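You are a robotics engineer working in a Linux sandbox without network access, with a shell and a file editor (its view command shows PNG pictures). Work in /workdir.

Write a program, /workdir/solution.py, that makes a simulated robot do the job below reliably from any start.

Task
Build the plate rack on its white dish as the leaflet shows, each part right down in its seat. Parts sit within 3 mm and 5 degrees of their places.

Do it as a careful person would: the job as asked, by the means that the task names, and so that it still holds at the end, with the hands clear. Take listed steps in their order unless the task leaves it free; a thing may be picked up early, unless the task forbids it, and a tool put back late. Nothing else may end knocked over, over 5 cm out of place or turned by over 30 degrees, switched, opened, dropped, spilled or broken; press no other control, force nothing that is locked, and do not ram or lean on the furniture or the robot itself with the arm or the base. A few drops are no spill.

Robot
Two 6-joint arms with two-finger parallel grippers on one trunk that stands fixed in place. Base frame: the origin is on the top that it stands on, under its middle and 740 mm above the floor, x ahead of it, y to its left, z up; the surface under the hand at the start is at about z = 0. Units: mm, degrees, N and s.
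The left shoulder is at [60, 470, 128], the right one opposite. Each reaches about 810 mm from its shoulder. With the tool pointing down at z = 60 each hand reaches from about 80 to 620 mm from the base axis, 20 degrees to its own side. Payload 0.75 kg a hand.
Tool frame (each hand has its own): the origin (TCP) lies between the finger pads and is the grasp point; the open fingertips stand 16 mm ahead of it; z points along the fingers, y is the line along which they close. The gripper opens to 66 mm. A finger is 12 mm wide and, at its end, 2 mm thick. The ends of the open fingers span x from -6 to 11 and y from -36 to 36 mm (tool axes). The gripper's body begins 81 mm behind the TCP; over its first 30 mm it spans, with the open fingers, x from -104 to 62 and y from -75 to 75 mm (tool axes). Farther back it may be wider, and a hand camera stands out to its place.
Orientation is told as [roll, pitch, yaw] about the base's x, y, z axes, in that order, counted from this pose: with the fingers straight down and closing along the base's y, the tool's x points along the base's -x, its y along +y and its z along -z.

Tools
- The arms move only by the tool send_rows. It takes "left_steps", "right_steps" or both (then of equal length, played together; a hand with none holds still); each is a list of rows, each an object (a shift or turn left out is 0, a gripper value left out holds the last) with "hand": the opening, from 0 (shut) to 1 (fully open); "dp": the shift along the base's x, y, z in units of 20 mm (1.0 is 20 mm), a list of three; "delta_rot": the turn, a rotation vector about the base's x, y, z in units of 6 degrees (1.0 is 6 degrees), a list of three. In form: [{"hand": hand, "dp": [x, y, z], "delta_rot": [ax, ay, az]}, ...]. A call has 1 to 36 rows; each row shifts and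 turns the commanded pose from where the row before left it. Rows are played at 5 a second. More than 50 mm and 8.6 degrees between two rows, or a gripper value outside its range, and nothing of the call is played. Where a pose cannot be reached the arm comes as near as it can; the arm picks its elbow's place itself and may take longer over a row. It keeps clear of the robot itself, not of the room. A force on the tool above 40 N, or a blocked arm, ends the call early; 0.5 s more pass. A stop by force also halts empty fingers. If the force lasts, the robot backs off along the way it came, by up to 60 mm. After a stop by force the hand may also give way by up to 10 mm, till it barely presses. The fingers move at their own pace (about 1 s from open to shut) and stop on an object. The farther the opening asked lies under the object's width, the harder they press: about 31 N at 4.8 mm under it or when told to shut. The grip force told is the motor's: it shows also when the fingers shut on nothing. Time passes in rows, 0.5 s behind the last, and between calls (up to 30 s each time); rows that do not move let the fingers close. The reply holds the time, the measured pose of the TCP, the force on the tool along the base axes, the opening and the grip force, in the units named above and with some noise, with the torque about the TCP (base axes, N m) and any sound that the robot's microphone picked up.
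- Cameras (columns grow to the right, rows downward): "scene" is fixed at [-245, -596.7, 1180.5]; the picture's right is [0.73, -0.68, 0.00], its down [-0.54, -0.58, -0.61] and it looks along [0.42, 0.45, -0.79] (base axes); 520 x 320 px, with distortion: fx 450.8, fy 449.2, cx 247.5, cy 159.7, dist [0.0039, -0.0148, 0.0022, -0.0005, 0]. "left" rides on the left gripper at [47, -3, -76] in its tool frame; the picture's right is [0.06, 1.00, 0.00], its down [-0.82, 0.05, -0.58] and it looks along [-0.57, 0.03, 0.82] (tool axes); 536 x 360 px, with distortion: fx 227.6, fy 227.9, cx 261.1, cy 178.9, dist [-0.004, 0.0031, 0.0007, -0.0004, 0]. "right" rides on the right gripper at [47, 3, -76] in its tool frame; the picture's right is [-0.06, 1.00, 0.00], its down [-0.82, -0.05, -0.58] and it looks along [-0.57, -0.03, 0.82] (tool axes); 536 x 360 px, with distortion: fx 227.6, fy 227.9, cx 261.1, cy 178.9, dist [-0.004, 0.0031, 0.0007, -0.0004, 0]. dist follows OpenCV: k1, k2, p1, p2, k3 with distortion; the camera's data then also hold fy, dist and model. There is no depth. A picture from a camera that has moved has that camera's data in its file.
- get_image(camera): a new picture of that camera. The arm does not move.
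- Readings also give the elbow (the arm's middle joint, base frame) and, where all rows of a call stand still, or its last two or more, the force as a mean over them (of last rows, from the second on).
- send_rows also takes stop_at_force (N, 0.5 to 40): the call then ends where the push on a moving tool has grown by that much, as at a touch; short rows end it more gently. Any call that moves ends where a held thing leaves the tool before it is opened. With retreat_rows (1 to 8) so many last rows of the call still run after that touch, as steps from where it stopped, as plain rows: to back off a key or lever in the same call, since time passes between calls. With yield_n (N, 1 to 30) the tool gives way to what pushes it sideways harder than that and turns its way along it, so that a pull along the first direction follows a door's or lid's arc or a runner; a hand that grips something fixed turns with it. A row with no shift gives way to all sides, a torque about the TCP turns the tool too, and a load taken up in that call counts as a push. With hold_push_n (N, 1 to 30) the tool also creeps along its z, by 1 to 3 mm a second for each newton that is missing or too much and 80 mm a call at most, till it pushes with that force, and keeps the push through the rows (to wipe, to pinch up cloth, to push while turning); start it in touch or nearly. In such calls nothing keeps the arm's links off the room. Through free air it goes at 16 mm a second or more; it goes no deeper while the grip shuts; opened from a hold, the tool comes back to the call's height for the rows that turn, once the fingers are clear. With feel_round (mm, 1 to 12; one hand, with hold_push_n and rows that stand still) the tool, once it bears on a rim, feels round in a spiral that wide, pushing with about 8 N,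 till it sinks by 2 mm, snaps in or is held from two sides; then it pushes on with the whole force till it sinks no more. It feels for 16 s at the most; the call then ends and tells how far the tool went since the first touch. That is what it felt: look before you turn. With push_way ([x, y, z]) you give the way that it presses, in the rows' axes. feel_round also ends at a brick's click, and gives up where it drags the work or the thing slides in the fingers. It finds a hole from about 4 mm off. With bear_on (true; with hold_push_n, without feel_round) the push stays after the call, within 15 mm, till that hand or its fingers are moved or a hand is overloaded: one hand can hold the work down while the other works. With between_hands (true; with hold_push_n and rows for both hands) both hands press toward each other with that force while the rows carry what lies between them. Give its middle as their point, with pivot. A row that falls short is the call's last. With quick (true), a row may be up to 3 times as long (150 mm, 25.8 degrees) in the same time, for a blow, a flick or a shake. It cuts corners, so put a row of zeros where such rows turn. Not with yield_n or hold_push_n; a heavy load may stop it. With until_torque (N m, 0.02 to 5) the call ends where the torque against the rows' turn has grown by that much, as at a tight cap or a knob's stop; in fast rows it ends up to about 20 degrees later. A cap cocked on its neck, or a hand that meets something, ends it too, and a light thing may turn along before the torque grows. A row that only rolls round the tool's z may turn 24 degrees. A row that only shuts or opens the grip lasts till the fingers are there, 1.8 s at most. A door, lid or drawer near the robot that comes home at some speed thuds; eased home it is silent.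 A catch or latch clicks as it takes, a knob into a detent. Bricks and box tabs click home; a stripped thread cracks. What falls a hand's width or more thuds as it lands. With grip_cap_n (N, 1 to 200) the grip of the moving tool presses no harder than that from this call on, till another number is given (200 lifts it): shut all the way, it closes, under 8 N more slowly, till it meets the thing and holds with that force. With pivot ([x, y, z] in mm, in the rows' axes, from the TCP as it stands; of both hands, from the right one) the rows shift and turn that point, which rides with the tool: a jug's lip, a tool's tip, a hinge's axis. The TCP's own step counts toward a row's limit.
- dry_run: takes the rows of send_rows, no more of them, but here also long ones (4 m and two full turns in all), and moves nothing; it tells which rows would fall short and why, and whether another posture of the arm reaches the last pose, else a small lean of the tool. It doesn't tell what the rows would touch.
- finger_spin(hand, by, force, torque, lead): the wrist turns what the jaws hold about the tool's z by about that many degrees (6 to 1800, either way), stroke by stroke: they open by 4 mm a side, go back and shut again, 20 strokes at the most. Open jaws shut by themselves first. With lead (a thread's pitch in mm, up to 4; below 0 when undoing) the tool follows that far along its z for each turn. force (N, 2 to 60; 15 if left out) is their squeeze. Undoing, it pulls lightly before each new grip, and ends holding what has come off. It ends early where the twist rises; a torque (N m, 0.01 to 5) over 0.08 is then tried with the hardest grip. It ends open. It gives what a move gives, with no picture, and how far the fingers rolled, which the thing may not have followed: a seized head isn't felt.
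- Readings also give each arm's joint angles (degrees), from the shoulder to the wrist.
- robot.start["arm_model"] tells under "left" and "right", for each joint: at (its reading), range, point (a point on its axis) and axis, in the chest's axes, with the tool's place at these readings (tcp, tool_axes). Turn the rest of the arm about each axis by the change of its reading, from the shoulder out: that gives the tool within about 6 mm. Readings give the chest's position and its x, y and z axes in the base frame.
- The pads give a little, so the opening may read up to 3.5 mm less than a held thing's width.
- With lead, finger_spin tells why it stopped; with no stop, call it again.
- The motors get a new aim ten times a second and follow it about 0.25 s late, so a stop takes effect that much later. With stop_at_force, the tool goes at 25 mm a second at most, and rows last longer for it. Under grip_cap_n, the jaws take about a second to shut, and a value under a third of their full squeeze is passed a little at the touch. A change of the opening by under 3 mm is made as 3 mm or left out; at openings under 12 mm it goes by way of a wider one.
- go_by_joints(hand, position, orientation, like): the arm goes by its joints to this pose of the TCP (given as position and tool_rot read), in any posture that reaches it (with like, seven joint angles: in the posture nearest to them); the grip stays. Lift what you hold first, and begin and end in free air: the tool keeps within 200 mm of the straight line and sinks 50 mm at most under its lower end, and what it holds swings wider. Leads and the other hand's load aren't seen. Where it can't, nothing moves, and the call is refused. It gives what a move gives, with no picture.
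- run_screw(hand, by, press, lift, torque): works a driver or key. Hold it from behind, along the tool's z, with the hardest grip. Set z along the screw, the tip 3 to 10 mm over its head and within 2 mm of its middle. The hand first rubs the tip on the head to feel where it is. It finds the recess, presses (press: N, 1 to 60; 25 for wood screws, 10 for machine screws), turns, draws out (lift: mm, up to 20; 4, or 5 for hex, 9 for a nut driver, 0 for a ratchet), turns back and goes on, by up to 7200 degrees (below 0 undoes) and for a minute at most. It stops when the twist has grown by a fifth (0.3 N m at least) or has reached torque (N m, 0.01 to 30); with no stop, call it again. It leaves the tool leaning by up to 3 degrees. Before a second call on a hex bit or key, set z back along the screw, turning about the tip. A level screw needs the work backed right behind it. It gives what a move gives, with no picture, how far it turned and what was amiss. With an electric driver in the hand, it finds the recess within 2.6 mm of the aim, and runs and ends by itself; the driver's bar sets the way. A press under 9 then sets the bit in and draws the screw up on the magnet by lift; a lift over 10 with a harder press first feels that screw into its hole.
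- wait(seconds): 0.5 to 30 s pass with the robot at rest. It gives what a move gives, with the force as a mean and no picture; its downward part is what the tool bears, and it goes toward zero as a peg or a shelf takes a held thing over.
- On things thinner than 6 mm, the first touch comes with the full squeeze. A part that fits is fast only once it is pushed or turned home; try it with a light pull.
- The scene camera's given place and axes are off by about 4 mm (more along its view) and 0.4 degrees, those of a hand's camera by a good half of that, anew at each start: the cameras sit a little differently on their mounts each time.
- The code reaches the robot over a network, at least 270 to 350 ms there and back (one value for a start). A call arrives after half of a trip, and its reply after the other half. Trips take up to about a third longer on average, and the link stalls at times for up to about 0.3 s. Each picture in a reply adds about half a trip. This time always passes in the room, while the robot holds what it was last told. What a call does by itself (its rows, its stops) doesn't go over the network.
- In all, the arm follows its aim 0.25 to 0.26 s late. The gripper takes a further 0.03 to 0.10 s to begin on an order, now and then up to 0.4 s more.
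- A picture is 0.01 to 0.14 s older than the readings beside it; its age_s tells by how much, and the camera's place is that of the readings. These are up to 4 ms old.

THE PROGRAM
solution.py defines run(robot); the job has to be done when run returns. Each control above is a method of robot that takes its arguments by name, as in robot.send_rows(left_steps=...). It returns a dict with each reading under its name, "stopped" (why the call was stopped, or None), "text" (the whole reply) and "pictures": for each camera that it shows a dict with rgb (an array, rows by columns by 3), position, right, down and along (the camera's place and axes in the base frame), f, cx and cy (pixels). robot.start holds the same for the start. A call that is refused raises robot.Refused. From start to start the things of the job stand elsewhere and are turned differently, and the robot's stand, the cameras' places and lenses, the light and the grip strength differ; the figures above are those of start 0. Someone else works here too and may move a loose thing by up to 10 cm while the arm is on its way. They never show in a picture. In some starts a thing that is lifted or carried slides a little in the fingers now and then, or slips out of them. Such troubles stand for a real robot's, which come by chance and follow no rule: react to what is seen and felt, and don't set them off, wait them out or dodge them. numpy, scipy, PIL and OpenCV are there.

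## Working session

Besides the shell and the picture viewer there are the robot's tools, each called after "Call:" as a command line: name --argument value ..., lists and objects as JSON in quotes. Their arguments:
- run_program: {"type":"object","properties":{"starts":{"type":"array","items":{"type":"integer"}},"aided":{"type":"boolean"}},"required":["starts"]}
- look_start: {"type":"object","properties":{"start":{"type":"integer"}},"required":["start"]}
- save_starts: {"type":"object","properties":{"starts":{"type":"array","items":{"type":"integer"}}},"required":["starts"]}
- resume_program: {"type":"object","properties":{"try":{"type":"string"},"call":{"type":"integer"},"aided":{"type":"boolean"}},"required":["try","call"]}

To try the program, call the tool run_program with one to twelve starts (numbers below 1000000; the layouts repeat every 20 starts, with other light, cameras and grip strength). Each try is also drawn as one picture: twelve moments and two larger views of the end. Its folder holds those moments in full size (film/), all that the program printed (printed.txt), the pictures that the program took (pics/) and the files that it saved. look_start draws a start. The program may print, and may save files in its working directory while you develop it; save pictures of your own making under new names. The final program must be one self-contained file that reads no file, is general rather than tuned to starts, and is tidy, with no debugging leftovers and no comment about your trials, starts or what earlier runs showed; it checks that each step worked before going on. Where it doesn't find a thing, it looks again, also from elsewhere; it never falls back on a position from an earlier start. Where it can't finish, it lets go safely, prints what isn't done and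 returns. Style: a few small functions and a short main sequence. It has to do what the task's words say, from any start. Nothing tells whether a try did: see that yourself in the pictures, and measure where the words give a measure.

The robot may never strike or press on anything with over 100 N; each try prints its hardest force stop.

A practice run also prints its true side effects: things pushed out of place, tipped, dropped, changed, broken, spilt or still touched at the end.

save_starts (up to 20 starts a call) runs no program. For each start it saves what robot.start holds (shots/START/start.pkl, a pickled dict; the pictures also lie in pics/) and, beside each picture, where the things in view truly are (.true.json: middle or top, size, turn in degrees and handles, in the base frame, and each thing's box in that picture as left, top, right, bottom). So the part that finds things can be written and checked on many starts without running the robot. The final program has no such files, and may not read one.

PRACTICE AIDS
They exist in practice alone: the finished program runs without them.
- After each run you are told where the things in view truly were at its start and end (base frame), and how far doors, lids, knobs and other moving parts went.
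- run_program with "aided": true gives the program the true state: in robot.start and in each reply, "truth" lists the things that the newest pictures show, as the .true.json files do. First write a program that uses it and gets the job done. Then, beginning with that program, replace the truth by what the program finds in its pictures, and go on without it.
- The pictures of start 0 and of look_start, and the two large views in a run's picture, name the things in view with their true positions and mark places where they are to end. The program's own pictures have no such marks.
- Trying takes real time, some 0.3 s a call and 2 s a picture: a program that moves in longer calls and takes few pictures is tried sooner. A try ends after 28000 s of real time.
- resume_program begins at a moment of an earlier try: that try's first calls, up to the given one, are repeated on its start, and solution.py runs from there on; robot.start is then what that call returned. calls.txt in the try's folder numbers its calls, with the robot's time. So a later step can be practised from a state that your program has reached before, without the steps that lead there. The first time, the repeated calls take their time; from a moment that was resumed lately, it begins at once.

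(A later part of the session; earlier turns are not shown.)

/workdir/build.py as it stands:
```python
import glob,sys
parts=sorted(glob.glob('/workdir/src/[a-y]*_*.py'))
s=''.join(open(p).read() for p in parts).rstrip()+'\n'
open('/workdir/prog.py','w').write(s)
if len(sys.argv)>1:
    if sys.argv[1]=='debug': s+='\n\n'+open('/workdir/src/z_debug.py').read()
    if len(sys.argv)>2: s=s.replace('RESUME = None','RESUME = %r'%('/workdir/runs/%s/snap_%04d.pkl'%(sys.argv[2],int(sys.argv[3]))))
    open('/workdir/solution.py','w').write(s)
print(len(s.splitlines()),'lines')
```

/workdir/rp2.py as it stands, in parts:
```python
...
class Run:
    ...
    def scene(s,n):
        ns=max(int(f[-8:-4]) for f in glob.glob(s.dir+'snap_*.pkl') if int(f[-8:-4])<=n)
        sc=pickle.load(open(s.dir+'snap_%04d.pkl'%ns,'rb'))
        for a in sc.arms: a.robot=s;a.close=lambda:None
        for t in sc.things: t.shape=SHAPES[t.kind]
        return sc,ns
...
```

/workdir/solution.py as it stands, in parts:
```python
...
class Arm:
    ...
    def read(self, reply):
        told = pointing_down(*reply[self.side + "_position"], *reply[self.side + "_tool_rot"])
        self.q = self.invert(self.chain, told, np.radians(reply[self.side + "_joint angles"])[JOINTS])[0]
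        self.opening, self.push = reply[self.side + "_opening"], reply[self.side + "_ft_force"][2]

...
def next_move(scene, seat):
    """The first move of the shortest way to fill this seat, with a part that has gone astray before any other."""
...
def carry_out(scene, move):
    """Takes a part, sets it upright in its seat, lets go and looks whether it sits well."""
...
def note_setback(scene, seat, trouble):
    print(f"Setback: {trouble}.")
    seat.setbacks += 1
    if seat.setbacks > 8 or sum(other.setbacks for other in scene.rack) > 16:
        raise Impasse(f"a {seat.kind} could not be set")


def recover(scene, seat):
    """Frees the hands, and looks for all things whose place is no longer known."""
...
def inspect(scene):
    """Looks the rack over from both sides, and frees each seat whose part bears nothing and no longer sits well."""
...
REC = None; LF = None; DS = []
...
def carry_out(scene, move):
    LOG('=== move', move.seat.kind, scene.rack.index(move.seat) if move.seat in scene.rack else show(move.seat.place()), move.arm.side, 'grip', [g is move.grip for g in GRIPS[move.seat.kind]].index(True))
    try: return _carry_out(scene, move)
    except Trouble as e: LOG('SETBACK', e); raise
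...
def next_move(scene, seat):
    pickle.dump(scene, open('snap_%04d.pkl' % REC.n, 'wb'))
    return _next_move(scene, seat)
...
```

```bash
cd /workdir; cat src/c_vision.py; cat x_rail.py; ls -la --time-style=full-iso runs/028_*/printed.txt
```

```text
# ---------------------------------------------------------------- pictures

EDGE_BIAS = 0.5


def soft(x, width):
    return 1 / (1 + np.exp(-np.clip(x / width, -30, 30)))


def white_of(rgb):
    """The level of a picture's brightest tenth, with the tint of its brightest greys that aren't overexposed."""
    colours = cv2.GaussianBlur(rgb, (0, 0), 2).reshape(-1, 3).astype(np.float32)
    low, high = colours.min(axis=1), colours.max(axis=1)
    grey = (high < 240) & (low > 0.72 * high)
    tint = np.median(colours[grey & (low >= np.percentile(low[grey], 90))], axis=0)
    return tint * np.percentile(low, 95) / tint.min()


def colour_maps(image):
    """For each colour of edge, how well each pixel of a white-balanced picture fits it."""
    red, green, blue = np.moveaxis(image, 2, 0)
    wood = soft(green - blue - 0.72 * (red - green), 0.006) * soft(red - blue - 0.25 * green - 0.03, 0.012)
    teal = soft(0.74 * green - red - 0.01, 0.012)
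    pale_teal = soft(0.9 * green - red - 0.005, 0.012)
    frame = soft(blue - 1.06 * red - 0.01, 0.012) * (1 - teal) * soft(blue - 0.2, 0.03)
    lit, neutral = soft(green - 0.18, 0.03) * (1 - teal), soft(0.15 * green + 0.015 - abs(red - blue), 0.012)
    white = np.maximum(soft(image.min(axis=2) - 0.42, 0.05) * (1 - wood), 0.8 * lit * neutral)
    grey = lit * soft(0.25 * green + 0.01 - abs(red - blue), 0.02)
    mirror = np.maximum(grey, 0.75 * soft(red - 0.12, 0.025))
    return np.array([wood, teal, pale_teal, frame, white, grey, mirror, wood], np.float32)


def contrast(step, level):
    """From 0 to 1: how clear an edge is that has this step of colour at this brightness."""
    return step ** 2 / (step ** 2 + (0.07 * (level + 0.25)) ** 2) * (0.6 + 0.4 * step / (step + 0.15))


class View:
    """A hand camera's picture, with the arm's joint readings at that moment."""

    def __init__(self, picture, arm):
        self.lens, self.arm, self.q = picture, arm, arm.q
        self.taken_from = self.camera()
        self.image = cv2.GaussianBlur(picture["rgb"].astype(np.float32), (0, 0), 0.5) / arm.white
        self.colours = colour_maps(self.image)
        self.free = np.pad(np.ones(np.subtract(self.image.shape[:2], 6), np.uint8), 3)
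        self.free = self.free_of([apply(inv(arm.mount()), hull) for hull in finger_hulls(arm.opening)], 6)

    def camera(self):
        return self.arm.tool(self.q) @ self.arm.mount()

    def pixels(self, points):
        lens, depth = self.lens, np.maximum(points[..., 2], 3)
        a, b = np.clip(points[..., 0] / depth, -20, 20), np.clip(points[..., 1] / depth, -20, 20)
        (k1, k2, p1, p2, _), r = lens["dist"], np.minimum(a * a + b * b, 3)
        bulge = 1 + k1 * r + k2 * r * r
        return np.stack([(a * (bulge + 2 * (p1 * b + p2 * a)) + p2 * r) * lens["f"] + lens["cx"],
                         (b * (bulge + 2 * (p1 * b + p2 * a)) + p1 * r) * lens["fy"] + lens["cy"]], axis=-1)

    def cells(self, pixels):
        """The row and column of each pixel, kept within the picture."""
        cells = np.clip(pixels.round().astype(int), 0, np.subtract(self.free.shape[::-1], 1))
        return cells[..., 1], cells[..., 0]

    def free_of(self, hulls, margin):
        """The mask of usable pixels without those near these convex solids (camera frame)."""
        covered = np.zeros_like(self.free)
        for hull in hulls:
            cv2.fillConvexPoly(covered, cv2.convexHull(self.pixels(hull).round().astype(np.int32)), 1)
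        return self.free * (1 - cv2.dilate(covered, np.ones((2 * margin + 1,) * 2, np.uint8)))


def outline(edges, T):
    """Edge samples at one or many poses in the camera frame: points, outward normals, facing?, crease?"""
    point, way, a, b = (edges[:, i:i + 3] @ np.swapaxes(T[..., :3, :3], -1, -2) for i in (0, 3, 6, 9))
    point = point + T[..., None, :3, 3]
    ray, radius = unit(point), edges[:, 13]
    normal = np.cross(way, ray)
    seen_a, seen_b = -(a * ray).sum(-1), -(b * ray).sum(-1)
    apart = 400 * np.linalg.norm(normal, axis=-1) / np.linalg.norm(point, axis=-1)
    facing = ((np.maximum(seen_a, seen_b) > 0.05) | (radius > 0)) & (apart > 0.2 + np.arange(len(edges)) * 0.618 % 0.8)
    normal = unit(normal) * np.where((normal * (a + b)).sum(-1, keepdims=True) < 0, -1, 1)
    return point + normal * radius[:, None], normal, facing, np.minimum(seen_a, seen_b) > 0.03


def hidden(points, boxes, T, grow):
    """Which points (camera frame) lie behind the boxes of a thing at pose T."""
    eye, rays = inv(T)[:3, 3], (points @ T[:3, :3] + 1e-9)[:, None]
    t0, t1 = (boxes[:, :, 0] - grow - eye) / rays, (boxes[:, :, 1] + grow - eye) / rays
    enter, leave = np.minimum(t0, t1).max(axis=2), np.maximum(t0, t1).min(axis=2)
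    end = 1 - (1 + 3 * max(grow, 0)) / np.linalg.norm(rays, axis=2)
    return ((enter < leave) & (enter > 0) & (enter < end)).any(axis=1)


def visible_edges(view, shape, T, others):
    """A shape's unhidden samples: pixels, normals, crease?, colours, pixel widths, pixel shifts per twist."""
    points, normals, facing, crease = outline(shape.edges, T)
    pixels = view.pixels(points)
    keep = np.flatnonzero(facing & (points[:, 2] > 20) & (view.free[view.cells(pixels)] > 0))
    for boxes, place, grow in [(shape.boxes, T, -0.3)] + [(other.boxes, place, 0.3) for other, place in others]:
        if len(keep):
            keep = keep[~hidden(points[keep], boxes, place, grow)]
    widths = np.linalg.norm(pixels - view.pixels(points - normals * shape.edges[:, 14:]), axis=1)[keep]
    points, normals = points[keep], unit(normals[keep, :2])
    slope = np.c_[normals, -(normals * points[:, :2]).sum(1) / points[:, 2]] * view.lens["f"] / points[:, 2:]
    slope = slope @ T[:3, :3]
    shifts = np.c_[slope, np.cross(apply(inv(T), points), slope)]
    return pixels[keep], normals, crease[keep], shape.edges[keep, 12].astype(int), widths, shifts


def single_edges(view, pixels, normals, crease, colours, reach):
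    """Along each sample's normal, in half pixels: the offsets of picture edges and how well they suit it."""
    offsets = np.arange(-reach - 2, reach + 2.1, 0.5)

    def profile(image, aside=0):
        spots = (pixels + aside * normals[:, ::-1] * (-1, 1))[:, None] + offsets[:, None] * normals[:, None]
        return cv2.remap(image, spots.astype(np.float32), None, cv2.INTER_LINEAR, borderMode=cv2.BORDER_REPLICATE)

    shade = sum(profile(view.image, aside) for aside in (-1, 0, 1)) / 3
    change = shade[:, 2:] - shade[:, :-2]
    step = cv2.GaussianBlur(np.linalg.norm(change, axis=2), (3, 1), 0)
    before, step, after = step[:, 2:-4], step[:, 3:-3], step[:, 4:-2]
    fits = sum(profile(view.colours[c]) * (colours == c)[:, None] for c in set(colours))
    inner, outer = fits[:, 1:-7], fits[:, 7:-1]
    suits = np.where(crease[:, None], np.maximum(inner, outer) * (0.3 + 0.7 * np.minimum(inner, outer)),
                     inner * (1 - 0.4 * outer))
    suits = np.where((colours == HOLE)[:, None], inner * (change[:, 3:-3].sum(axis=2) < 0), suits)
    suits = suits * ((step > before) & (step >= after)) * profile(view.free)[:, 4:-4]
    fine = 0.25 * np.clip((before - after) / np.minimum(before - 2 * step + after, -1e-6), -1, 1)
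    return offsets[4:-4] + fine, suits * contrast(step, shade[:, 4:-4].mean(axis=2))


def edges_across(view, pixels, normals, crease, colours, widths, reach):
    """Like single_edges, but a sample with a width suits much less where no edge faces it that far off."""
    offsets, suits = single_edges(view, pixels, normals, crease, colours, reach)
    rod = widths > 0
    if rod.any():
        opposite = (pixels - widths[:, None] * normals)[rod], -normals[rod], crease[rod], colours[rod]
        other = cv2.dilate(single_edges(view, *opposite, reach)[1][:, ::-1], np.ones((1, 5)))
        suits[rod] *= 0.35 + 0.85 * np.minimum(other / 0.3, 1)
    return offsets, suits


def met_edges(suits, moves, blur):
    """For each row of pixel moves, one for each sample: how many samples then lie on an edge that suits them."""
    table = cv2.GaussianBlur(cv2.dilate(suits.astype(np.float32), np.ones((1, int(2 * blur) | 1))), (0, 1), blur)
    columns = np.clip((2 * moves).round().astype(int) + table.shape[1] // 2, 0, table.shape[1] - 1)
    return table[np.arange(len(table)), columns].sum(axis=1)


def coarse_twist(shifts, root, suits, reach):
    """A random search within the covariance root @ root.T for the twist that meets the most edges."""
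    some = RANDOM.permutation(len(shifts))[:300]
    modes = root @ np.linalg.svd(shifts[some] @ root, full_matrices=False)[2][:8].T
    tries = RANDOM.normal(size=(100 * reach, modes.shape[1]))
    for width in (0.4, 0.25, 0.15, 0.1):
        scores = met_edges(suits[some], tries @ (shifts[some] @ modes).T, reach / 5) - 0.5 * (tries ** 2).sum(axis=1)
        best = tries[np.argsort(-scores)[:25]]
        tries = np.vstack([best, np.repeat(best, reach, 0) + width * RANDOM.normal(size=(25 * reach, len(best.T)))])
    return modes @ best[0]


def neighbouring_twist(twist, origin, prior, information, shifts, suits, reach):
    """The best twist along the ways that change each of its numbers at the least cost, to leave a wrong edge."""
    ways = np.linalg.inv(np.linalg.inv(prior) + information)
    ways /= np.percentile(np.abs(shifts @ ways), 98, axis=0) + 1e-9
    tries = twist + (np.arange(-reach, reach + 1)[:, None, None] * ways.T).reshape(-1, len(twist))
    scores = met_edges(suits, (tries - origin) @ shifts.T, 1.5)
    return tries[np.argmax(scores - 0.25 * (tries @ np.linalg.inv(prior) * tries).sum(axis=1))]


def fine_twist(twist, prior, shifts, offsets, suits, widths):
    """Draws the samples to the edges near them; gives the twist, the information on it and each sample's score."""
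    for width in widths:
        votes = suits * np.exp(-0.5 * ((offsets - (shifts @ twist)[:, None]) / width) ** 2)
        weights = 1 / (votes.sum(axis=1) + 0.15)
        information = shifts.T @ (shifts * (weights * votes.sum(axis=1))[:, None])
        pull = shifts.T @ (weights * (votes * offsets).sum(axis=1))
        twist = prior @ np.linalg.solve(np.eye(len(prior)) + information @ prior, pull)
    return twist, information, votes.max(axis=1)


def last_twist(twist, prior, shifts, offsets, suits, owners):
    """Like fine_twist, but light and blur may make each thing's outline seem a little swollen or shrunk."""
    size, swell = len(twist), EDGE_BIAS ** 2 * np.eye(owners.shape[1])
    twist, full, scores = fine_twist(np.r_[twist, 0 * owners[0]], block_diag(prior, swell), np.c_[shifts, owners],
                                     offsets, suits, (1.5, 1.2, 1, 0.8, 0.8))
    shared = full[:size, size:] @ np.linalg.solve(full[size:, size:] + np.linalg.inv(swell), full[size:, :size])
    return twist[:size], full[:size, :size] - shared, scores


def grade(scores, shifts):
    """How well samples match: their mean, but less if those that fix the place along one of the axes don't."""
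    if len(scores) < 10:
        return 0.0
    share = unit(shifts[:, :3]) ** 2
    share /= share.max(axis=0) + 0.01
    return min(scores.mean(), 1.5 * ((scores @ share + 0.8) / (share.sum(axis=0) + 2)).min())


def match(view, group, prior, others):
    """Fits (shape, pose in the camera frame) pairs to a picture, starting from a joint covariance.

    Gives their twists, the information that the picture holds on these, and each one's grade and sample count.
    """
    twist, root, reach = np.zeros(len(prior)), np.linalg.cholesky(prior), None
    while reach != 3:
        placed = [(shape, T @ pose_of(part)) for (shape, T), part in zip(group, twist.reshape(-1, 6))]
        found = [visible_edges(view, *placed[k], placed[:k] + placed[k + 1:] + others) for k in range(len(group))]
        owner = np.concatenate([np.full(len(edges[0]), k) for k, edges in enumerate(found)])
        if len(owner) < 6:
            return 0 * twist, 0 * prior, np.zeros(len(group)), np.zeros(len(group))
        *samples, own_shifts = map(np.concatenate, zip(*found))
        shifts = (np.eye(len(group))[owner][:, :, None] * own_shifts[:, None]).reshape(len(owner), -1)
        doubt = np.percentile(np.linalg.norm(shifts @ root, axis=1), 90)
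        reach = int(np.clip(4 * doubt + 1, 12, 36)) if reach is None else 12 if reach > 12 else 3
        (offsets, suits), origin = edges_across(view, *samples, reach), twist
        data = prior, shifts, offsets + (shifts @ origin)[:, None], suits
        if reach > 3:
            twist = twist + coarse_twist(shifts, root * min(1.5, reach / (3 * doubt)), suits, reach)
            twist, information, _ = fine_twist(twist, *data, (2.5, 2, 1.5))
            for _ in range(3):
                twist = neighbouring_twist(twist, origin, prior, information, shifts, suits, 10)
                twist, information, _ = fine_twist(twist, *data, (1.5, 1.2))
    twist, information, scores = last_twist(twist, *data, np.eye(len(group))[owner])
    grades = [grade(scores[owner == k], own_shifts[owner == k]) for k in range(len(group))]
    return twist, information, np.array(grades), np.bincount(owner, minlength=len(group))


def edge_evidence(view, colour):
    """For twelve directions of the outward normal: is there an edge of this colour near each pixel?"""
    dx, dy = (cv2.Sobel(view.image, -1, *order) / 8 for order in ((1, 0), (0, 1)))
    xx, xy, yy = ((a * b) @ np.ones(3, np.float32) for a, b in ((dx, dx), (dx, dy), (dy, dy)))
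    clear, doubled = contrast(0.8 * np.sqrt(xx + yy), view.image[..., 1]), np.arctan2(2 * xy, xx - yy)
    maps = []
    for angle in np.arange(12, dtype=np.float32) * np.float32(np.pi / 6):
        inner, outer = (np.roll(view.colours[colour], (round(k * np.sin(angle)), round(k * np.cos(angle))), (0, 1))
                        for k in (2, -2))
        maps.append(cv2.dilate(clear * (np.cos(doubled - 2 * angle) > 0.7) * inner * (1 - 0.4 * outer), None,
                               iterations=3))
    return maps


def coloured_poses(view, edges, layers, attitude, free):
    """Of all places near the camera, but for the leaflet's, and all turns: those that put samples on their colours."""
    into_camera, reach = inv(view.camera()), np.linalg.norm(edges[:, :2], axis=1).max()
    spots = np.mgrid[60:660:5, -580:580:5, 0:1].reshape(3, -1).T
    spots = spots[(spots[:, 0] < 540) | (abs(spots[:, 1]) > 200)] @ into_camera[:3, :3].T
    middles = spots + apply(into_camera @ attitude, edges[:, :3].mean(axis=0))
    rows, columns = view.cells(view.pixels(middles))
    spots = spots[(np.linalg.norm(middles, axis=1) < 450) & (rows > 0) & (rows < 300)
                  & (columns > 0) & (columns < free.shape[1] - 1)].astype(np.float32)
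    if not len(spots):
        return []
    turns = np.array([into_camera @ at(yaw=yaw) @ attitude for yaw in np.arange(0, 360, np.clip(300 / reach, 3, 6))])
    worth = free * np.where([cv2.dilate(layer, None, iterations=3) > 0.4 for layer in view.colours], 2, -3)
    turn, spot = np.indices((len(turns), len(spots))).reshape(2, -1)
    credit = np.zeros(len(turn), np.int16)
    for point, layer in zip(edges[:30, :3], layers):
        offsets = (turns @ np.r_[point, 1])[:, :3].astype(np.float32)
        credit += worth[layer][view.cells(view.pixels(offsets[turn] + spots[spot]))]
        keep = credit >= min(np.percentile(credit, 55 if len(credit) > 3000 else 0), credit.max() - 4)
        turn, spot, credit = turn[keep], spot[keep], credit[keep]
    keep = np.argsort(-credit)[:2000]
    poses = turns[turn[keep]]
    poses[:, :3, 3] += spots[spot[keep]]
    return poses


def likely_poses(view, shape, attitude, free, count=3):
    """Scans a picture for a shape that rests in this attitude; gives the best (score, pose) pairs."""
    edges = RANDOM.permutation(shape.edges[shape.edges[:, 12] != HOLE])[:160]
    colours, layer = np.unique(edges[:, 12].astype(int), return_inverse=True)
    telling = edges[np.argsort(edges[:, 12] == MIRROR, kind="stable")]
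    poses = coloured_poses(view, telling, telling[:, 12].astype(int), attitude, free)
    if not len(poses):
        return []
    evidence = np.array([edge_evidence(view, colour) for colour in colours])
    points, normals, facing, _ = outline(edges, poses)
    cells = view.cells(view.pixels(points))
    direction = np.round(np.arctan2(normals[..., 1], normals[..., 0]) * 6 / np.pi).astype(int) % 12
    scores = (facing * free[cells] * (evidence[(layer, direction) + cells] - 0.25)).sum(axis=1) / facing.sum(axis=1)
    best, middles = [], points.mean(axis=1)
    for _ in range(count):
        k = scores.argmax()
        best.append((scores[k], view.camera() @ poses[k]))
        scores[np.linalg.norm(middles - middles[k], axis=1) < 15] = -1
    return best


# ---------------------------------------------------------------- rods that lie anyhow

def slant_of(vectors):
    """Which of twelve slants in a picture is the nearest to each vector."""
    return np.round(np.arctan2(vectors[..., 1], vectors[..., 0]) * 12 / np.pi).astype(int) % 12


def unexplained(view, placed):
    """For each slant of the normal: the pixels that are not near such an edge of these (edges, pose) pairs."""
    marks = np.zeros((12, *view.free.shape), np.uint8)
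    for edges, T in placed:
        points, normals, facing, _ = outline(edges, inv(view.taken_from) @ T)
        for aside in (-1, 0, 1):
            marks[((slant_of(normals[facing]) + aside) % 12, *view.cells(view.pixels(points[facing])))] = 1
    return [1 - cv2.dilate(layer, np.ones((7, 7))) for layer in marks]


def rod_evidence(view, colour, radius, masks):
    """For each slant of the normal: how much each pixel lies between two edges of a rod of this colour."""
    maps, (y, x), ways = [], np.mgrid[-5:6, -5:6], [(np.cos(a), np.sin(a)) for a in np.arange(12) * np.pi / 12]
    kernels = [(x * c + y * s) * np.exp(-(x * c + y * s) ** 2 / 1.2 - (y * c - x * s) ** 2 / 18) for c, s in ways]
    steps = np.array([np.linalg.norm(cv2.filter2D(view.image, -1, k / abs(k).sum()), axis=2) for k in kernels])
    for (c, s), step, mask in zip(ways, steps, masks):
        def both_sides(image, far):
            return [np.roll(image, (round(k * s), round(k * c)), (0, 1)) for k in (far, -far)]

        peak = step >= np.max(both_sides(step, 1) + [0.8 * steps.max(axis=0)], axis=0)
        edge = cv2.dilate(contrast(step, view.image[..., 1]) * peak * mask, np.ones((2, 2)))
        rod = np.max([np.minimum(*both_sides(edge, radius * scale)) for scale in (0.7, 1, 1.4)], axis=0)
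        maps.append(cv2.dilate(rod * view.colours[colour], None) - 0.1)
    return np.array(maps)


def rod_support(sights, poses, rods):
    """For each pose: how well these samples of rods lie on the evidence of all (view, evidence) pairs."""
    total, (points, ways) = 0, np.float32([rods[:, :3], rods[:, 3:6]])
    for view, evidence in sights:
        T = np.swapaxes(inv(view.taken_from) @ poses, 1, 2).astype(np.float32)
        p, w = points @ T[:, :3, :3] + T[:, 3:, :3], ways @ T[:, :3, :3]
        slants = (slant_of(w[..., :2] * p[..., 2:] - p[..., :2] * w[..., 2:]) + 6) % 12
        total = total + evidence[(slants, *view.cells(view.pixels(p)))].mean(axis=1)
    return total


def best_apart(points, scores, cell, count):
    """The indices of the best points, at most one from each cube of this size."""
    order = np.argsort(-scores)[:100000]
    return order[np.sort(np.unique((points[order] / cell).round(), axis=0, return_index=True)[1])[:count]]


def many_poses(positions, turns):
    poses = np.tile(np.eye(4), (len(turns), 1, 1))
    poses[:, :3, 3], poses[:, :3, :3] = positions, Rotation.from_rotvec(turns).as_matrix()
    return poses


def likely_rods(sights, spots):
    """Poses whose z axes run along a piece of rod that the views agree on, at some of these spots."""
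    votes = sum(evidence.max(axis=0)[view.cells(view.pixels(apply(inv(view.taken_from), spots)))]
                for view, evidence in sights)
    spots = np.repeat(spots[best_apart(spots, votes, 5, 2500)], 100, axis=0)
    poses = many_poses(spots, Rotation.random(len(spots), RANDOM).as_rotvec())
    piece = edge_rows(np.arange(-32, 33, 8)[:, None] * AXES[2], AXES[2], 0, 0, 0)
    return poses[best_apart(spots, rod_support(sights, poses, piece), 15, 150)]


def rod_poses(sights, rods, spots, floor):
    """The best (score, pose) pairs for a thing made of these rods that lies or leans anyhow above the floor."""
    def scored(poses):
        points = np.swapaxes(poses[:, :3] @ np.c_[rods[:, :3], np.ones(len(rods))].T, 1, 2)
        sunk = np.maximum(floor(points) - points[..., 2], 0).max(axis=1)
        return points.mean(axis=1), rod_support(sights, poses, rods) - 0.02 * len(sights) * sunk

    anchors = np.array([inv(pose(rod[:3], Rotation.align_vectors(rod[3:6], AXES[2])[0].as_matrix())) for rod in rods])
    spins = many_poses(0, RANDOM.uniform(0, 7, (150000, 1)) * AXES[2])
    poses = RANDOM.choice(likely_rods(sights, spots), len(spins)) @ spins @ RANDOM.choice(anchors, len(spins))
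    poses, middle = poses[best_apart(*scored(poses), 8, 200)], pose(rods[:, :3].mean(axis=0))
    for mm in (4, 3, 2, 1.5, 1):
        twists = RANDOM.normal(0, mm, (2, 60, 3)) * (np.arange(60) > 0)[:, None]
        tries = poses[:, None] @ middle @ many_poses(twists[0], twists[1] / 50) @ inv(middle)
        poses = tries[np.arange(len(poses)), scored(np.vstack(tries))[1].reshape(-1, 60).argmax(axis=1)]
    middles, scores = scored(poses)
    return [(scores[k], poses[k]) for k in best_apart(middles, scores, 15, 6)]



TAPS = [(0, 0), (0, -1), (0, 1), (0, 0), (0, -1.8), (0, 1.8)]
def tap(scene, arm, seat, nudge):
    part, caught = arm.held, arm.tool()
    shift = (seat.place() - part.world())[:3, 3] + (*nudge, 0)
    for _ in range(4):
        if arm.tool()[2, 3] < caught[2, 3] + 2:
            arm.slide(raised(caught, 4))
            LOG('  up', (arm.tool() - caught)[:3, 3], arm.push)
    arm.sink_to(at(*shift[:2], 2.5) @ caught, apply(part.T, FEET[part.kind]))
    lower(arm, at(*shift[:2], max(shift[2] - 1.5, -5)) @ caught)
    LOG('  tapped', (arm.tool() - at(*shift) @ caught)[:3, 3], arm.push)
    if arm.push < 4:
        lower(arm, at(*shift[:2], shift[2] - 1.5) @ caught)

def sway(scene, arm, seat, nudge):
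    part, caught = arm.held, arm.tool()
    shift = (seat.place() - part.world())[:3, 3]
    for _ in range(4):
        if arm.tool()[2, 3] < caught[2, 3] + 0.7:
            arm.slide(raised(caught, 2.5))
            LOG('  up', (arm.tool() - caught)[:3, 3], arm.push)
    top = arm.tool()[2, 3] - caught[2, 3]
    q, path = arm.q, []
    for k in range(1, 37):
        q = arm.invert(arm.true_chain, at(shift[0] + 0.8 * np.sin(k * np.pi / 9), shift[1] + 2 * np.sin(k * np.pi / 6), top - (top + 3.5) * k / 36) @ caught, q)[0]
        path.append(q)
    arm.follow(path)
    LOG('  swayed', (arm.tool() - at(*shift) @ caught)[:3, 3], arm.push)
    if arm.push < 4:
        lower(arm, at(*shift[:2], shift[2] - 1.5) @ caught)

_insert0 = insert
COUNT = [0]
def insert(scene, arm, seat, turn):
    part = arm.held
    if part.kind != 'rail' or seat not in scene.rack: return _insert0(scene, arm, seat, turn)
    travel(scene, arm, over(seat, turn, part, seat.overlook()))
    look(scene, arm, part, 1)
    way = (tap, sway)[int(robot_key()) % 2]
    for rep in range(3):
        COUNT[0] += 1
        nudge = np.add((0, 1.7 * (-1) ** (COUNT[0] + int(robot_key()) // 2)), (0, 0.7 * arm.sign))
        line_up(scene, arm, seat, turn, nudge)
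        thread_in(arm, seat, turn, nudge)
        res = []
        for tp in TAPS + [None]:
            look(scene, arm, part, 1)
            res.append(round(seat.miss(part)[1], 1))
            if res[-1] < 4 or tp is None: break
            way(scene, arm, seat, np.add(tp, (0, 0.7 * arm.sign)))
        LOG('RESULT', way.__name__, res); print(way.__name__, *res, end=' | ')
        if rep == 2 and res[-1] < 5: return
        arm.slide(raised(arm.tool(), max(5, seat.depth + 22 - seat.miss(part)[1])))
        scene.drift(arm, 0, 2.5)
        look(scene, arm, part, 1.5)
    raise Impasse('rail')
def robot_key(): return abs(REC.start['left_position'][0] * 10 + REC.start['right_position'][1] * 10)
def build(scene):
    n = 0
    while not all(seat.part for seat in scene.rack[:4]):
        seat = next(seat for seat in scene.rack if not seat.part)
        try: carry_out(scene, next_move(scene, seat))
        except Trouble as trouble:
            note_setback(scene, seat, trouble); n += 1
            if n > 1 or REC.n > 330: return
            recover(scene, seat); inspect(scene)
    inspect(scene)
-rw-r--r-- 1 agent agent  108 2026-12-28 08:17:49.983052540 +0000 runs/028_start120/printed.txt
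-rw-r--r-- 1 agent agent  380 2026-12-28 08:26:00.255030523 +0000 runs/028_start122/printed.txt
-rw-r--r-- 1 agent agent  348 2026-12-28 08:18:00.735052057 +0000 runs/028_start124/printed.txt
-rw-r--r-- 1 agent agent  247 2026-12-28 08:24:02.627035805 +0000 runs/028_start125/printed.txt
-rw-r--r-- 1 agent agent  157 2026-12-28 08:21:39.695042224 +0000 runs/028_start127/printed.txt
-rw-r--r-- 1 agent agent   50 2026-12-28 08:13:30.327064201 +0000 runs/028_start128/printed.txt
-rw-r--r-- 1 agent agent   50 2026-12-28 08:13:43.943063590 +0000 runs/028_start130/printed.txt
-rw-r--r-- 1 agent agent   50 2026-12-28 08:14:29.575061540 +0000 runs/028_start131/printed.txt
-rw-r--r-- 1 agent agent   50 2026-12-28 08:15:50.551057904 +0000 runs/028_start132/printed.txt
-rw-r--r-- 1 agent agent  902 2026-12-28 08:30:04.543019552 +0000 runs/028_start134/printed.txt
-rw-r--r-- 1 agent agent  974 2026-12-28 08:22:56.631038769 +0000 runs/028_start139/printed.txt
-rw-r--r-- 1 agent agent 3272 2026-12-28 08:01:32.011096460 +0000 runs/028_start154/printed.txt
```

```bash
cd /workdir; export OMP_NUM_THREADS=1; python build.py debug; cat >> solution.py <<'EOF'

def build(scene):
    n = 0
    while not all(seat.part for seat in scene.rack[:2]):
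        seat = next(seat for seat in scene.rack if not seat.part)
        try: carry_out(scene, next_move(scene, seat))
        except Trouble as trouble:
            note_setback(scene, seat, trouble); n += 1
            if n > 2 or REC.n > 300: return
            recover(scene, seat); inspect(scene)
EOF
python -c "import ast;ast.parse(open('solution.py').read())"
```

```text
1947 lines
```

Call:
run_program --starts '[174,194,214]' --aided true

```text
start 174: the program ran to its end; ended at 390 s after 137 calls; force stops 0; side effects: none; picture: runs/029_start174/film.png
truly, at the start (base frame, mm): cross bar middle [437.0, 312.0, 36.0], turned -90.0 degrees; cross bar middle [545.0, 378.0, 9.0], turned -87.0 degrees; long rail middle [446.0, -1.0, 34.0], turned -90.0 degrees; long rail middle [492.0, -1.0, 34.0], turned -90.0 degrees; plate hoop middle [291.0, 404.0, 69.0], turned -90.0 degrees; plate hoop middle [291.0, 368.0, 69.0], turned -90.0 degrees; plate hoop middle [291.0, 332.0, 69.0], turned -90.0 degrees; plate hoop middle [291.0, 296.0, 69.0], turned -90.0 degrees; plate hoop middle [291.0, 260.0, 69.0], turned -90.0 degrees; plate hoop middle [291.0, 224.0, 69.0], turned -90.0 degrees; glass peg middle [451.0, -239.0, 75.0], turned -90.0 degrees; glass peg middle [451.0, -287.0, 75.0], turned -90.0 degrees; glass peg middle [451.0, -335.0, 75.0], turned -90.0 degrees; glass peg middle [451.0, -383.0, 75.0], turned -90.0 degrees; cutlery cup middle [201.0, -333.0, 59.0], turned -54.0 degrees; cup divider middle [299.0, -366.0, 66.0], turned -90.0 degrees
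truly, at the end (base frame, mm): cross bar middle [307.0, -61.0, 42.0], turned 0.0 degrees; cross bar middle [305.0, 140.0, 42.0], turned 0.0 degrees; long rail middle [446.0, -1.0, 34.0], turned -90.0 degrees; long rail middle [492.0, -1.0, 34.0], turned -90.0 degrees; plate hoop middle [291.0, 404.0, 69.0], turned -90.0 degrees; plate hoop middle [291.0, 368.0, 69.0], turned -90.0 degrees; plate hoop middle [291.0, 332.0, 69.0], turned -90.0 degrees; plate hoop middle [291.0, 296.0, 69.0], turned -90.0 degrees; plate hoop middle [291.0, 260.0, 69.0], turned -90.0 degrees; plate hoop middle [291.0, 224.0, 69.0], turned -90.0 degrees; glass peg middle [451.0, -287.0, 75.0], turned -90.0 degrees; glass peg middle [451.0, -335.0, 75.0], turned -90.0 degrees; glass peg middle [451.0, -383.0, 75.0], turned -90.0 degrees; cutlery cup middle [201.0, -333.0, 59.0], turned -54.0 degrees; cup divider middle [299.0, -366.0, 66.0], turned -90.0 degrees; coupling nut middle [251.0, -694.0, 31.0], turned -90.0 degrees
Not in its seat: rail, rail, hoop, hoop, hoop, hoop, hoop, hoop, peg, peg, peg, peg, cup, divider.
calls 137 clock 389.8 cpu 245

start 194: the program ran to its end; ended at 390 s after 142 calls; force stops 0; side effects: none; picture: runs/029_start194/film.png
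truly, at the start (base frame, mm): cross bar middle [437.0, 312.0, 36.0], turned -90.0 degrees; cross bar middle [545.0, 378.0, 9.0], turned -87.0 degrees; long rail middle [446.0, -1.0, 34.0], turned -90.0 degrees; long rail middle [492.0, -1.0, 34.0], turned -90.0 degrees; plate hoop middle [291.0, 404.0, 69.0], turned -90.0 degrees; plate hoop middle [291.0, 368.0, 69.0], turned -90.0 degrees; plate hoop middle [291.0, 332.0, 69.0], turned -90.0 degrees; plate hoop middle [291.0, 296.0, 69.0], turned -90.0 degrees; plate hoop middle [291.0, 260.0, 69.0], turned -90.0 degrees; plate hoop middle [291.0, 224.0, 69.0], turned -90.0 degrees; glass peg middle [451.0, -239.0, 75.0], turned -90.0 degrees; glass peg middle [451.0, -287.0, 75.0], turned -90.0 degrees; glass peg middle [451.0, -335.0, 75.0], turned -90.0 degrees; glass peg middle [451.0, -383.0, 75.0], turned -90.0 degrees; cutlery cup middle [201.0, -333.0, 59.0], turned -54.0 degrees; cup divider middle [299.0, -366.0, 66.0], turned -90.0 degrees
truly, at the end (base frame, mm): cross bar middle [305.0, -61.0, 42.0], turned 0.0 degrees; cross bar middle [306.0, 139.0, 42.0], turned 0.0 degrees; long rail middle [446.0, -1.0, 34.0], turned -90.0 degrees; long rail middle [492.0, -1.0, 34.0], turned -90.0 degrees; plate hoop middle [291.0, 404.0, 69.0], turned -90.0 degrees; plate hoop middle [291.0, 368.0, 69.0], turned -90.0 degrees; plate hoop middle [291.0, 332.0, 69.0], turned -90.0 degrees; plate hoop middle [291.0, 296.0, 69.0], turned -90.0 degrees; plate hoop middle [291.0, 260.0, 69.0], turned -90.0 degrees; plate hoop middle [291.0, 224.0, 69.0], turned -90.0 degrees; glass peg middle [451.0, -287.0, 75.0], turned -90.0 degrees; glass peg middle [451.0, -335.0, 75.0], turned -90.0 degrees; glass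 peg middle [451.0, -383.0, 75.0], turned -90.0 degrees; cutlery cup middle [201.0, -333.0, 59.0], turned -55.0 degrees; cup divider middle [299.0, -366.0, 66.0], turned -90.0 degrees; coupling nut middle [251.0, -694.0, 31.0], turned -90.0 degrees
Not in its seat: rail, rail, hoop, hoop, hoop, hoop, hoop, hoop, peg, peg, peg, peg, cup, divider.
calls 142 clock 389.5 cpu 235

start 214: the program ran to its end; ended at 418 s after 149 calls; force stops 0; side effects: none; picture: runs/029_start214/film.png
truly, at the start (base frame, mm): cross bar middle [437.0, 312.0, 36.0], turned -90.0 degrees; cross bar middle [545.0, 378.0, 9.0], turned -87.0 degrees; long rail middle [446.0, -1.0, 34.0], turned -90.0 degrees; long rail middle [492.0, -1.0, 34.0], turned -90.0 degrees; plate hoop middle [291.0, 404.0, 69.0], turned -90.0 degrees; plate hoop middle [291.0, 368.0, 69.0], turned -90.0 degrees; plate hoop middle [291.0, 332.0, 69.0], turned -90.0 degrees; plate hoop middle [291.0, 296.0, 69.0], turned -90.0 degrees; plate hoop middle [291.0, 260.0, 69.0], turned -90.0 degrees; plate hoop middle [291.0, 224.0, 69.0], turned -90.0 degrees; glass peg middle [451.0, -239.0, 75.0], turned -90.0 degrees; glass peg middle [451.0, -287.0, 75.0], turned -90.0 degrees; glass peg middle [451.0, -335.0, 75.0], turned -90.0 degrees; glass peg middle [451.0, -383.0, 75.0], turned -90.0 degrees; cutlery cup middle [201.0, -333.0, 59.0], turned -54.0 degrees; cup divider middle [299.0, -366.0, 66.0], turned -90.0 degrees
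truly, at the end (base frame, mm): cross bar middle [306.0, -61.0, 42.0], turned 0.0 degrees; cross bar middle [306.0, 139.0, 42.0], turned 0.0 degrees; long rail middle [446.0, -1.0, 34.0], turned -90.0 degrees; long rail middle [492.0, -1.0, 34.0], turned -90.0 degrees; plate hoop middle [291.0, 404.0, 69.0], turned -90.0 degrees; plate hoop middle [291.0, 368.0, 69.0], turned -90.0 degrees; plate hoop middle [291.0, 332.0, 69.0], turned -90.0 degrees; plate hoop middle [291.0, 296.0, 69.0], turned -90.0 degrees; plate hoop middle [291.0, 260.0, 69.0], turned -90.0 degrees; plate hoop middle [291.0, 224.0, 69.0], turned -90.0 degrees; glass peg middle [451.0, -335.0, 75.0], turned -90.0 degrees; glass peg middle [451.0, -383.0, 75.0], turned -90.0 degrees; cutlery cup middle [201.0, -333.0, 59.0], turned -55.0 degrees; cup divider middle [299.0, -366.0, 66.0], turned -90.0 degrees; coupling nut middle [251.0, -694.0, 31.0], turned -90.0 degrees; slip ring middle [161.0, -694.0, 26.0], turned -90.0 degrees
Not in its seat: rail, rail, hoop, hoop, hoop, hoop, hoop, hoop, peg, peg, peg, peg, cup, divider.
calls 149 clock 417.3 cpu 241
```

View /workdir/runs/029_start174/film.png

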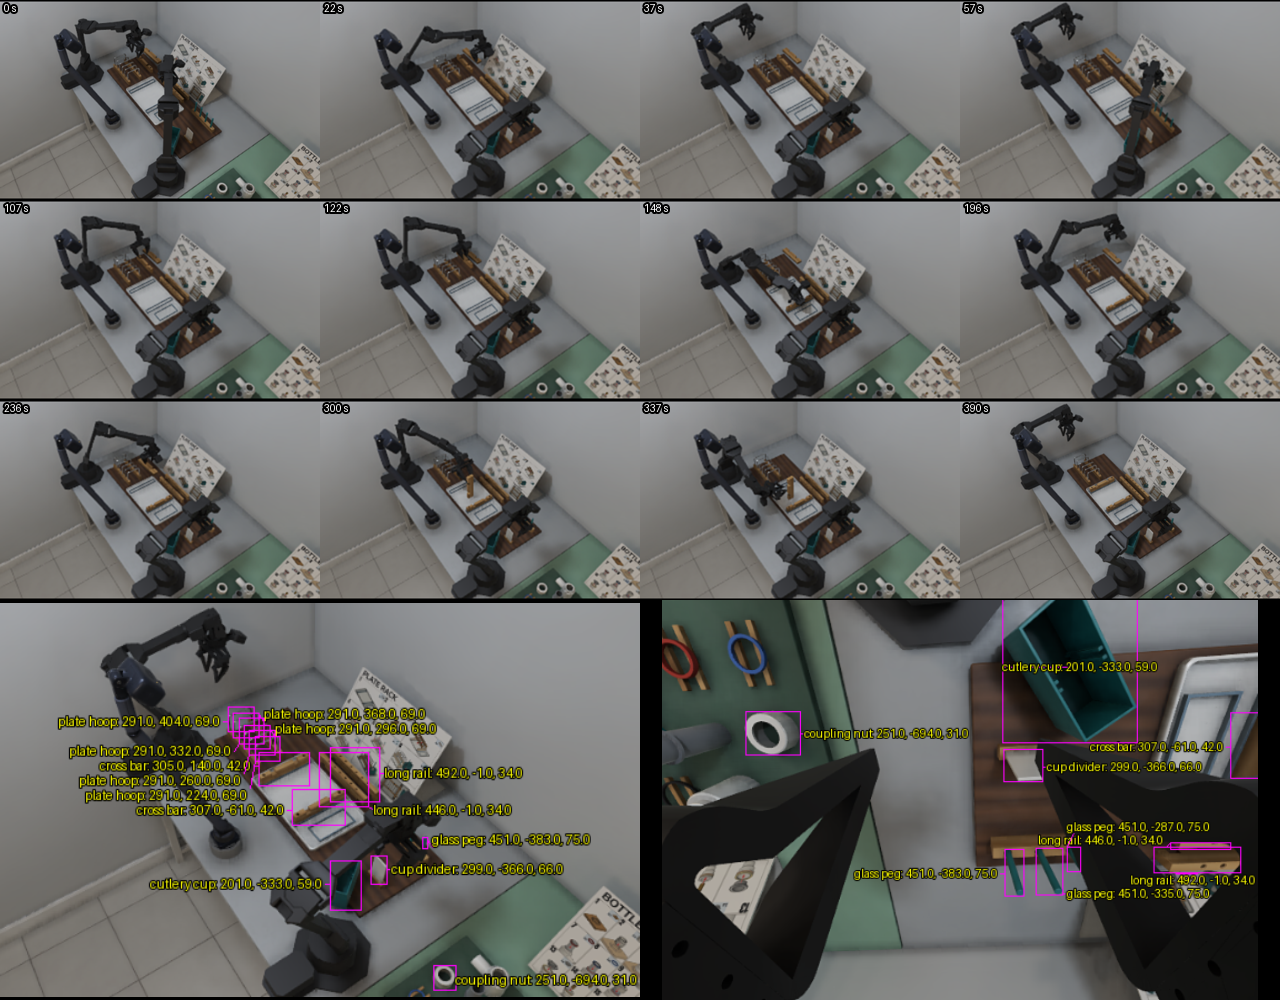

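```bash
cd /workdir; for s in 174 194 214; do echo == $s; grep -E "===|SETBACK|TROUBLE|!!|check|grasp off" runs/029_start$s/log.txt | cut -c1-170; done; awk 'length>120{print FILENAME": "FNR": "length}' src/[a-y]*; grep -n "LOG" src/[a-y]* | cut -c1-100; python -m pyflakes prog.py 2>&1 | head
```

```text
== 174
  26    66 === move bar 0 left grip 1
  35   118   grasp off [-0.8  0.   0.2] [-0.  -0.4  0. ] op 17.6
  54   158   check bar 0.9 0.2 1 lean 0.2
  54   158 === move bar [430.4 281.6  25.1  90.    0.   93.2] left grip 24
  64   210   grasp off [-0.3  0.  -0.6] [-0.  -0.1 -0. ] op 39.4
  79   237 === move bar [ 317.8   24.2  117.  -173.7   90.     6.3] left grip 16
  89   281   grasp off [ 0.2  0.  -0.5] [-0.  -0.2 -0. ] op 39.4
 108   320 === move bar 1 left grip 2
 118   345   grasp off [-0.7  0.   0. ] [-0.  -0.1 -0. ] op 17.6
 136   383   check bar 0.7 0.3 1 lean 0.2
== 194
  26    64 === move bar 0 left grip 1
  37   120   grasp off [ 1. -0. -0.] [0.  0.1 0. ] op 17.4
  57   161   check bar 0.4 -0.1 1 lean 0.2
  57   161 === move bar [435.9 332.9  25.1  90.    0.  -81.9] left grip 22
  66   210   grasp off [ 0.3  0.  -0.3] [-0.   0.1 -0. ] op 39.1
  82   245 === move bar [ 338.6   32.2  117.  -150.3   90.    33.8] left grip 16
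  92   275   grasp off [-0.4  0.   0.5] [ 0.   0.2 -0. ] op 39.1
 112   316 === move bar 1 left grip 2
 123   343   grasp off [-1.3 -0.   0.2] [ 0.   0.3 -0. ] op 17.4
 141   383   check bar 0.4 0.3 1 lean 0.2
== 214
  26    66 === move bar 0 left grip 1
  38   124   grasp off [ 1.  -0.   0.9] [ 0. -0.  0.] op 17.5
  56   162   check bar 0.4 -0.2 1 lean 0.1
  56   162 === move bar [452.8 329.9  25.1  90.    0.  -93.5] left grip 24
  69   220   grasp off [-0.4 -0.  -0.3] [-0. -0. -0.] op 39.2
  89   261 === move bar [ 339.1   68.7  117.  -161.1   90.    26. ] left grip 15
  99   295   grasp off [ 0.1 -0.   0. ] [ 0. -0. -0.] op 39.0
 117   334 === move bar 1 left grip 2
 128   367   grasp off [-0.1  0.  -1. ] [-0.  -0.1  0. ] op 17.5
 148   411   check bar 0.2 0.0 1 lean 0.1
src/b_shapes.py: 142: 128
src/da_seats.py: 55: 152
src/e_scene.py: 238: 124
src/e_scene.py: 257: 123
src/f_moves.py: 124: 122
src/d_arm.py:185:            LOG('  settle', (apply(self.tool(), points) - apply(goal, points)).rave
src/d_arm.py:196:            LOG('  sink', miss.ravel())
src/da_seats.py:55:        LOG('  check', self.kind, round(beside, 1), round(above, 1), self.part.hi
src/e_scene.py:258:                LOG('  guess', thing.kind, round(_, 2), round(merit), T)
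src/f_moves.py:57:    LOG('  travel room', round(best[0]), 'height', round(height), len(best[1]), as
src/g_skills.py:142:    LOG('  grasp off', off[:3], np.degrees(off[3:]), 'op', arm.opening)
src/g_skills.py:193:        LOG('  lower', (arm.tool()[:3, 3] - goal[:3, 3]), arm.push)
src/g_skills.py:206:        LOG('entered', round(seat.depth - height, 1), np.round(seat.miss(arm.hel
src/g_skills.py:223:    LOG('swayed', np.round(seat.miss(arm.held), 1), arm.push)
src/g_skills.py:232:    LOG('after lower', np.round(seat.miss(arm.held), 1))
src/g_skills.py:265:        LOG('  cage', round(aside, 1), arm.opening)
src/g_skills.py:390:def LOG(*a):
python3.13: No module named pyflakes
```

```bash
cd /workdir; head -c 1500 runs/029_start174/calls.txt; ls runs/029_start174 | grep -v -E "^(ov_|snap_)"; ls runs/029_start174/pics | head -8; ls runs/029_start174/pics | wc -l; cat runs/029_start174/pics/$(ls runs/029_start174/pics | grep -v true | grep json | sed -n 6p) | head -c 800; cat sub.py
```

```text
1 5.0 s send_rows
2 7.7 s send_rows
3 8.0 s get_image
4 11.9 s send_rows
5 12.2 s get_image
6 16.1 s send_rows
7 16.4 s get_image
8 22.5 s send_rows
9 22.8 s get_image
10 27.3 s send_rows
11 27.6 s get_image
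12 31.1 s send_rows
13 31.4 s get_image
14 37.1 s send_rows
15 42.0 s send_rows
16 42.3 s get_image
17 46.2 s send_rows
18 46.5 s get_image
19 50.4 s send_rows
20 50.7 s get_image
21 56.9 s send_rows
22 57.2 s get_image
23 61.7 s send_rows
24 62.0 s get_image
25 65.5 s send_rows
26 65.8 s get_image
27 101.4 s send_rows
28 107.2 s send_rows
29 107.5 s get_image
30 109.7 s send_rows
31 111.9 s send_rows
32 112.3 s get_image
33 115.5 s send_rows
34 115.9 s get_image
35 118.0 s send_rows
36 121.5 s send_rows
37 121.8 s get_image
38 130.9 s send_rows
39 132.0 s send_rows
40 132.3 s get_image
41 136.3 s send_rows
42 136.7 s get_image
43 139.0 s send_rows
44 139.3 s get_image
45 141.7 s send_rows
46 143.6 s send_rows
47 145.6 s send_rows
48 147.7 s send_rows
49 149.7 s send_rows
50 150.1 s get_image
51 152.7 s send_rows
52 156.2 s send_rows
53 157.9 s send_rows
54 158.2 s get_image
55 196.4 s send_rows
56 198.8 s send_rows
57 199.2 s get_image
58 200.9 s send_rows
59 203.1 s send_rows
60 203.4 s get_image
61 206.2 s send_rows
62 206.5 s get_image
63 208.6 s send_rows
64 210.4 s send_rows
65 213.9 s send_rows
66 214.2 s get_image
67 218.2 s send_rows
68 218.6 s get_image
69 222.6 s send_rows
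70 222.9 s get_image
71 225.3 s send_rows
72 225.6 s get_image
73 228.1 s send_rows
74 23calls.txt
ds.pkl
film
film.png
log.txt
pics
printed.txt
rec.pkl
solution.py
000_left.json
000_left.png
000_right.json
000_right.png
000_scene.json
000_scene.png
004_left.json
004_left.png
102
{"position": [451.5, 316.1, 306.9], "right": [-0.0583, 0.9981, 0.0219], "down": [0.964, 0.0506, 0.2609], "along": [0.2593, 0.0364, -0.9651], "f": 227.6, "cx": 261.1, "cy": 178.9, "fy": 227.9, "dist": [-0.004, 0.0031, 0.0007, -0.0004, 0], "model": "radial", "age_s": 0.034}import glob
def sub(*args,n=1):
    a,b=args[-2:]
    fs=[p for p in sorted(glob.glob('/workdir/src/*.py')) if a in open(p).read() and (len(args)==2 or p.split('/')[-1].startswith(args[0]+'_'))]
    assert len(fs)==1,(fs,a)
    s=open(fs[0]).read(); assert n!=1 or s.count(a)==1,('many',fs,a); open(fs[0],'w').write(s.replace(a,b))
```

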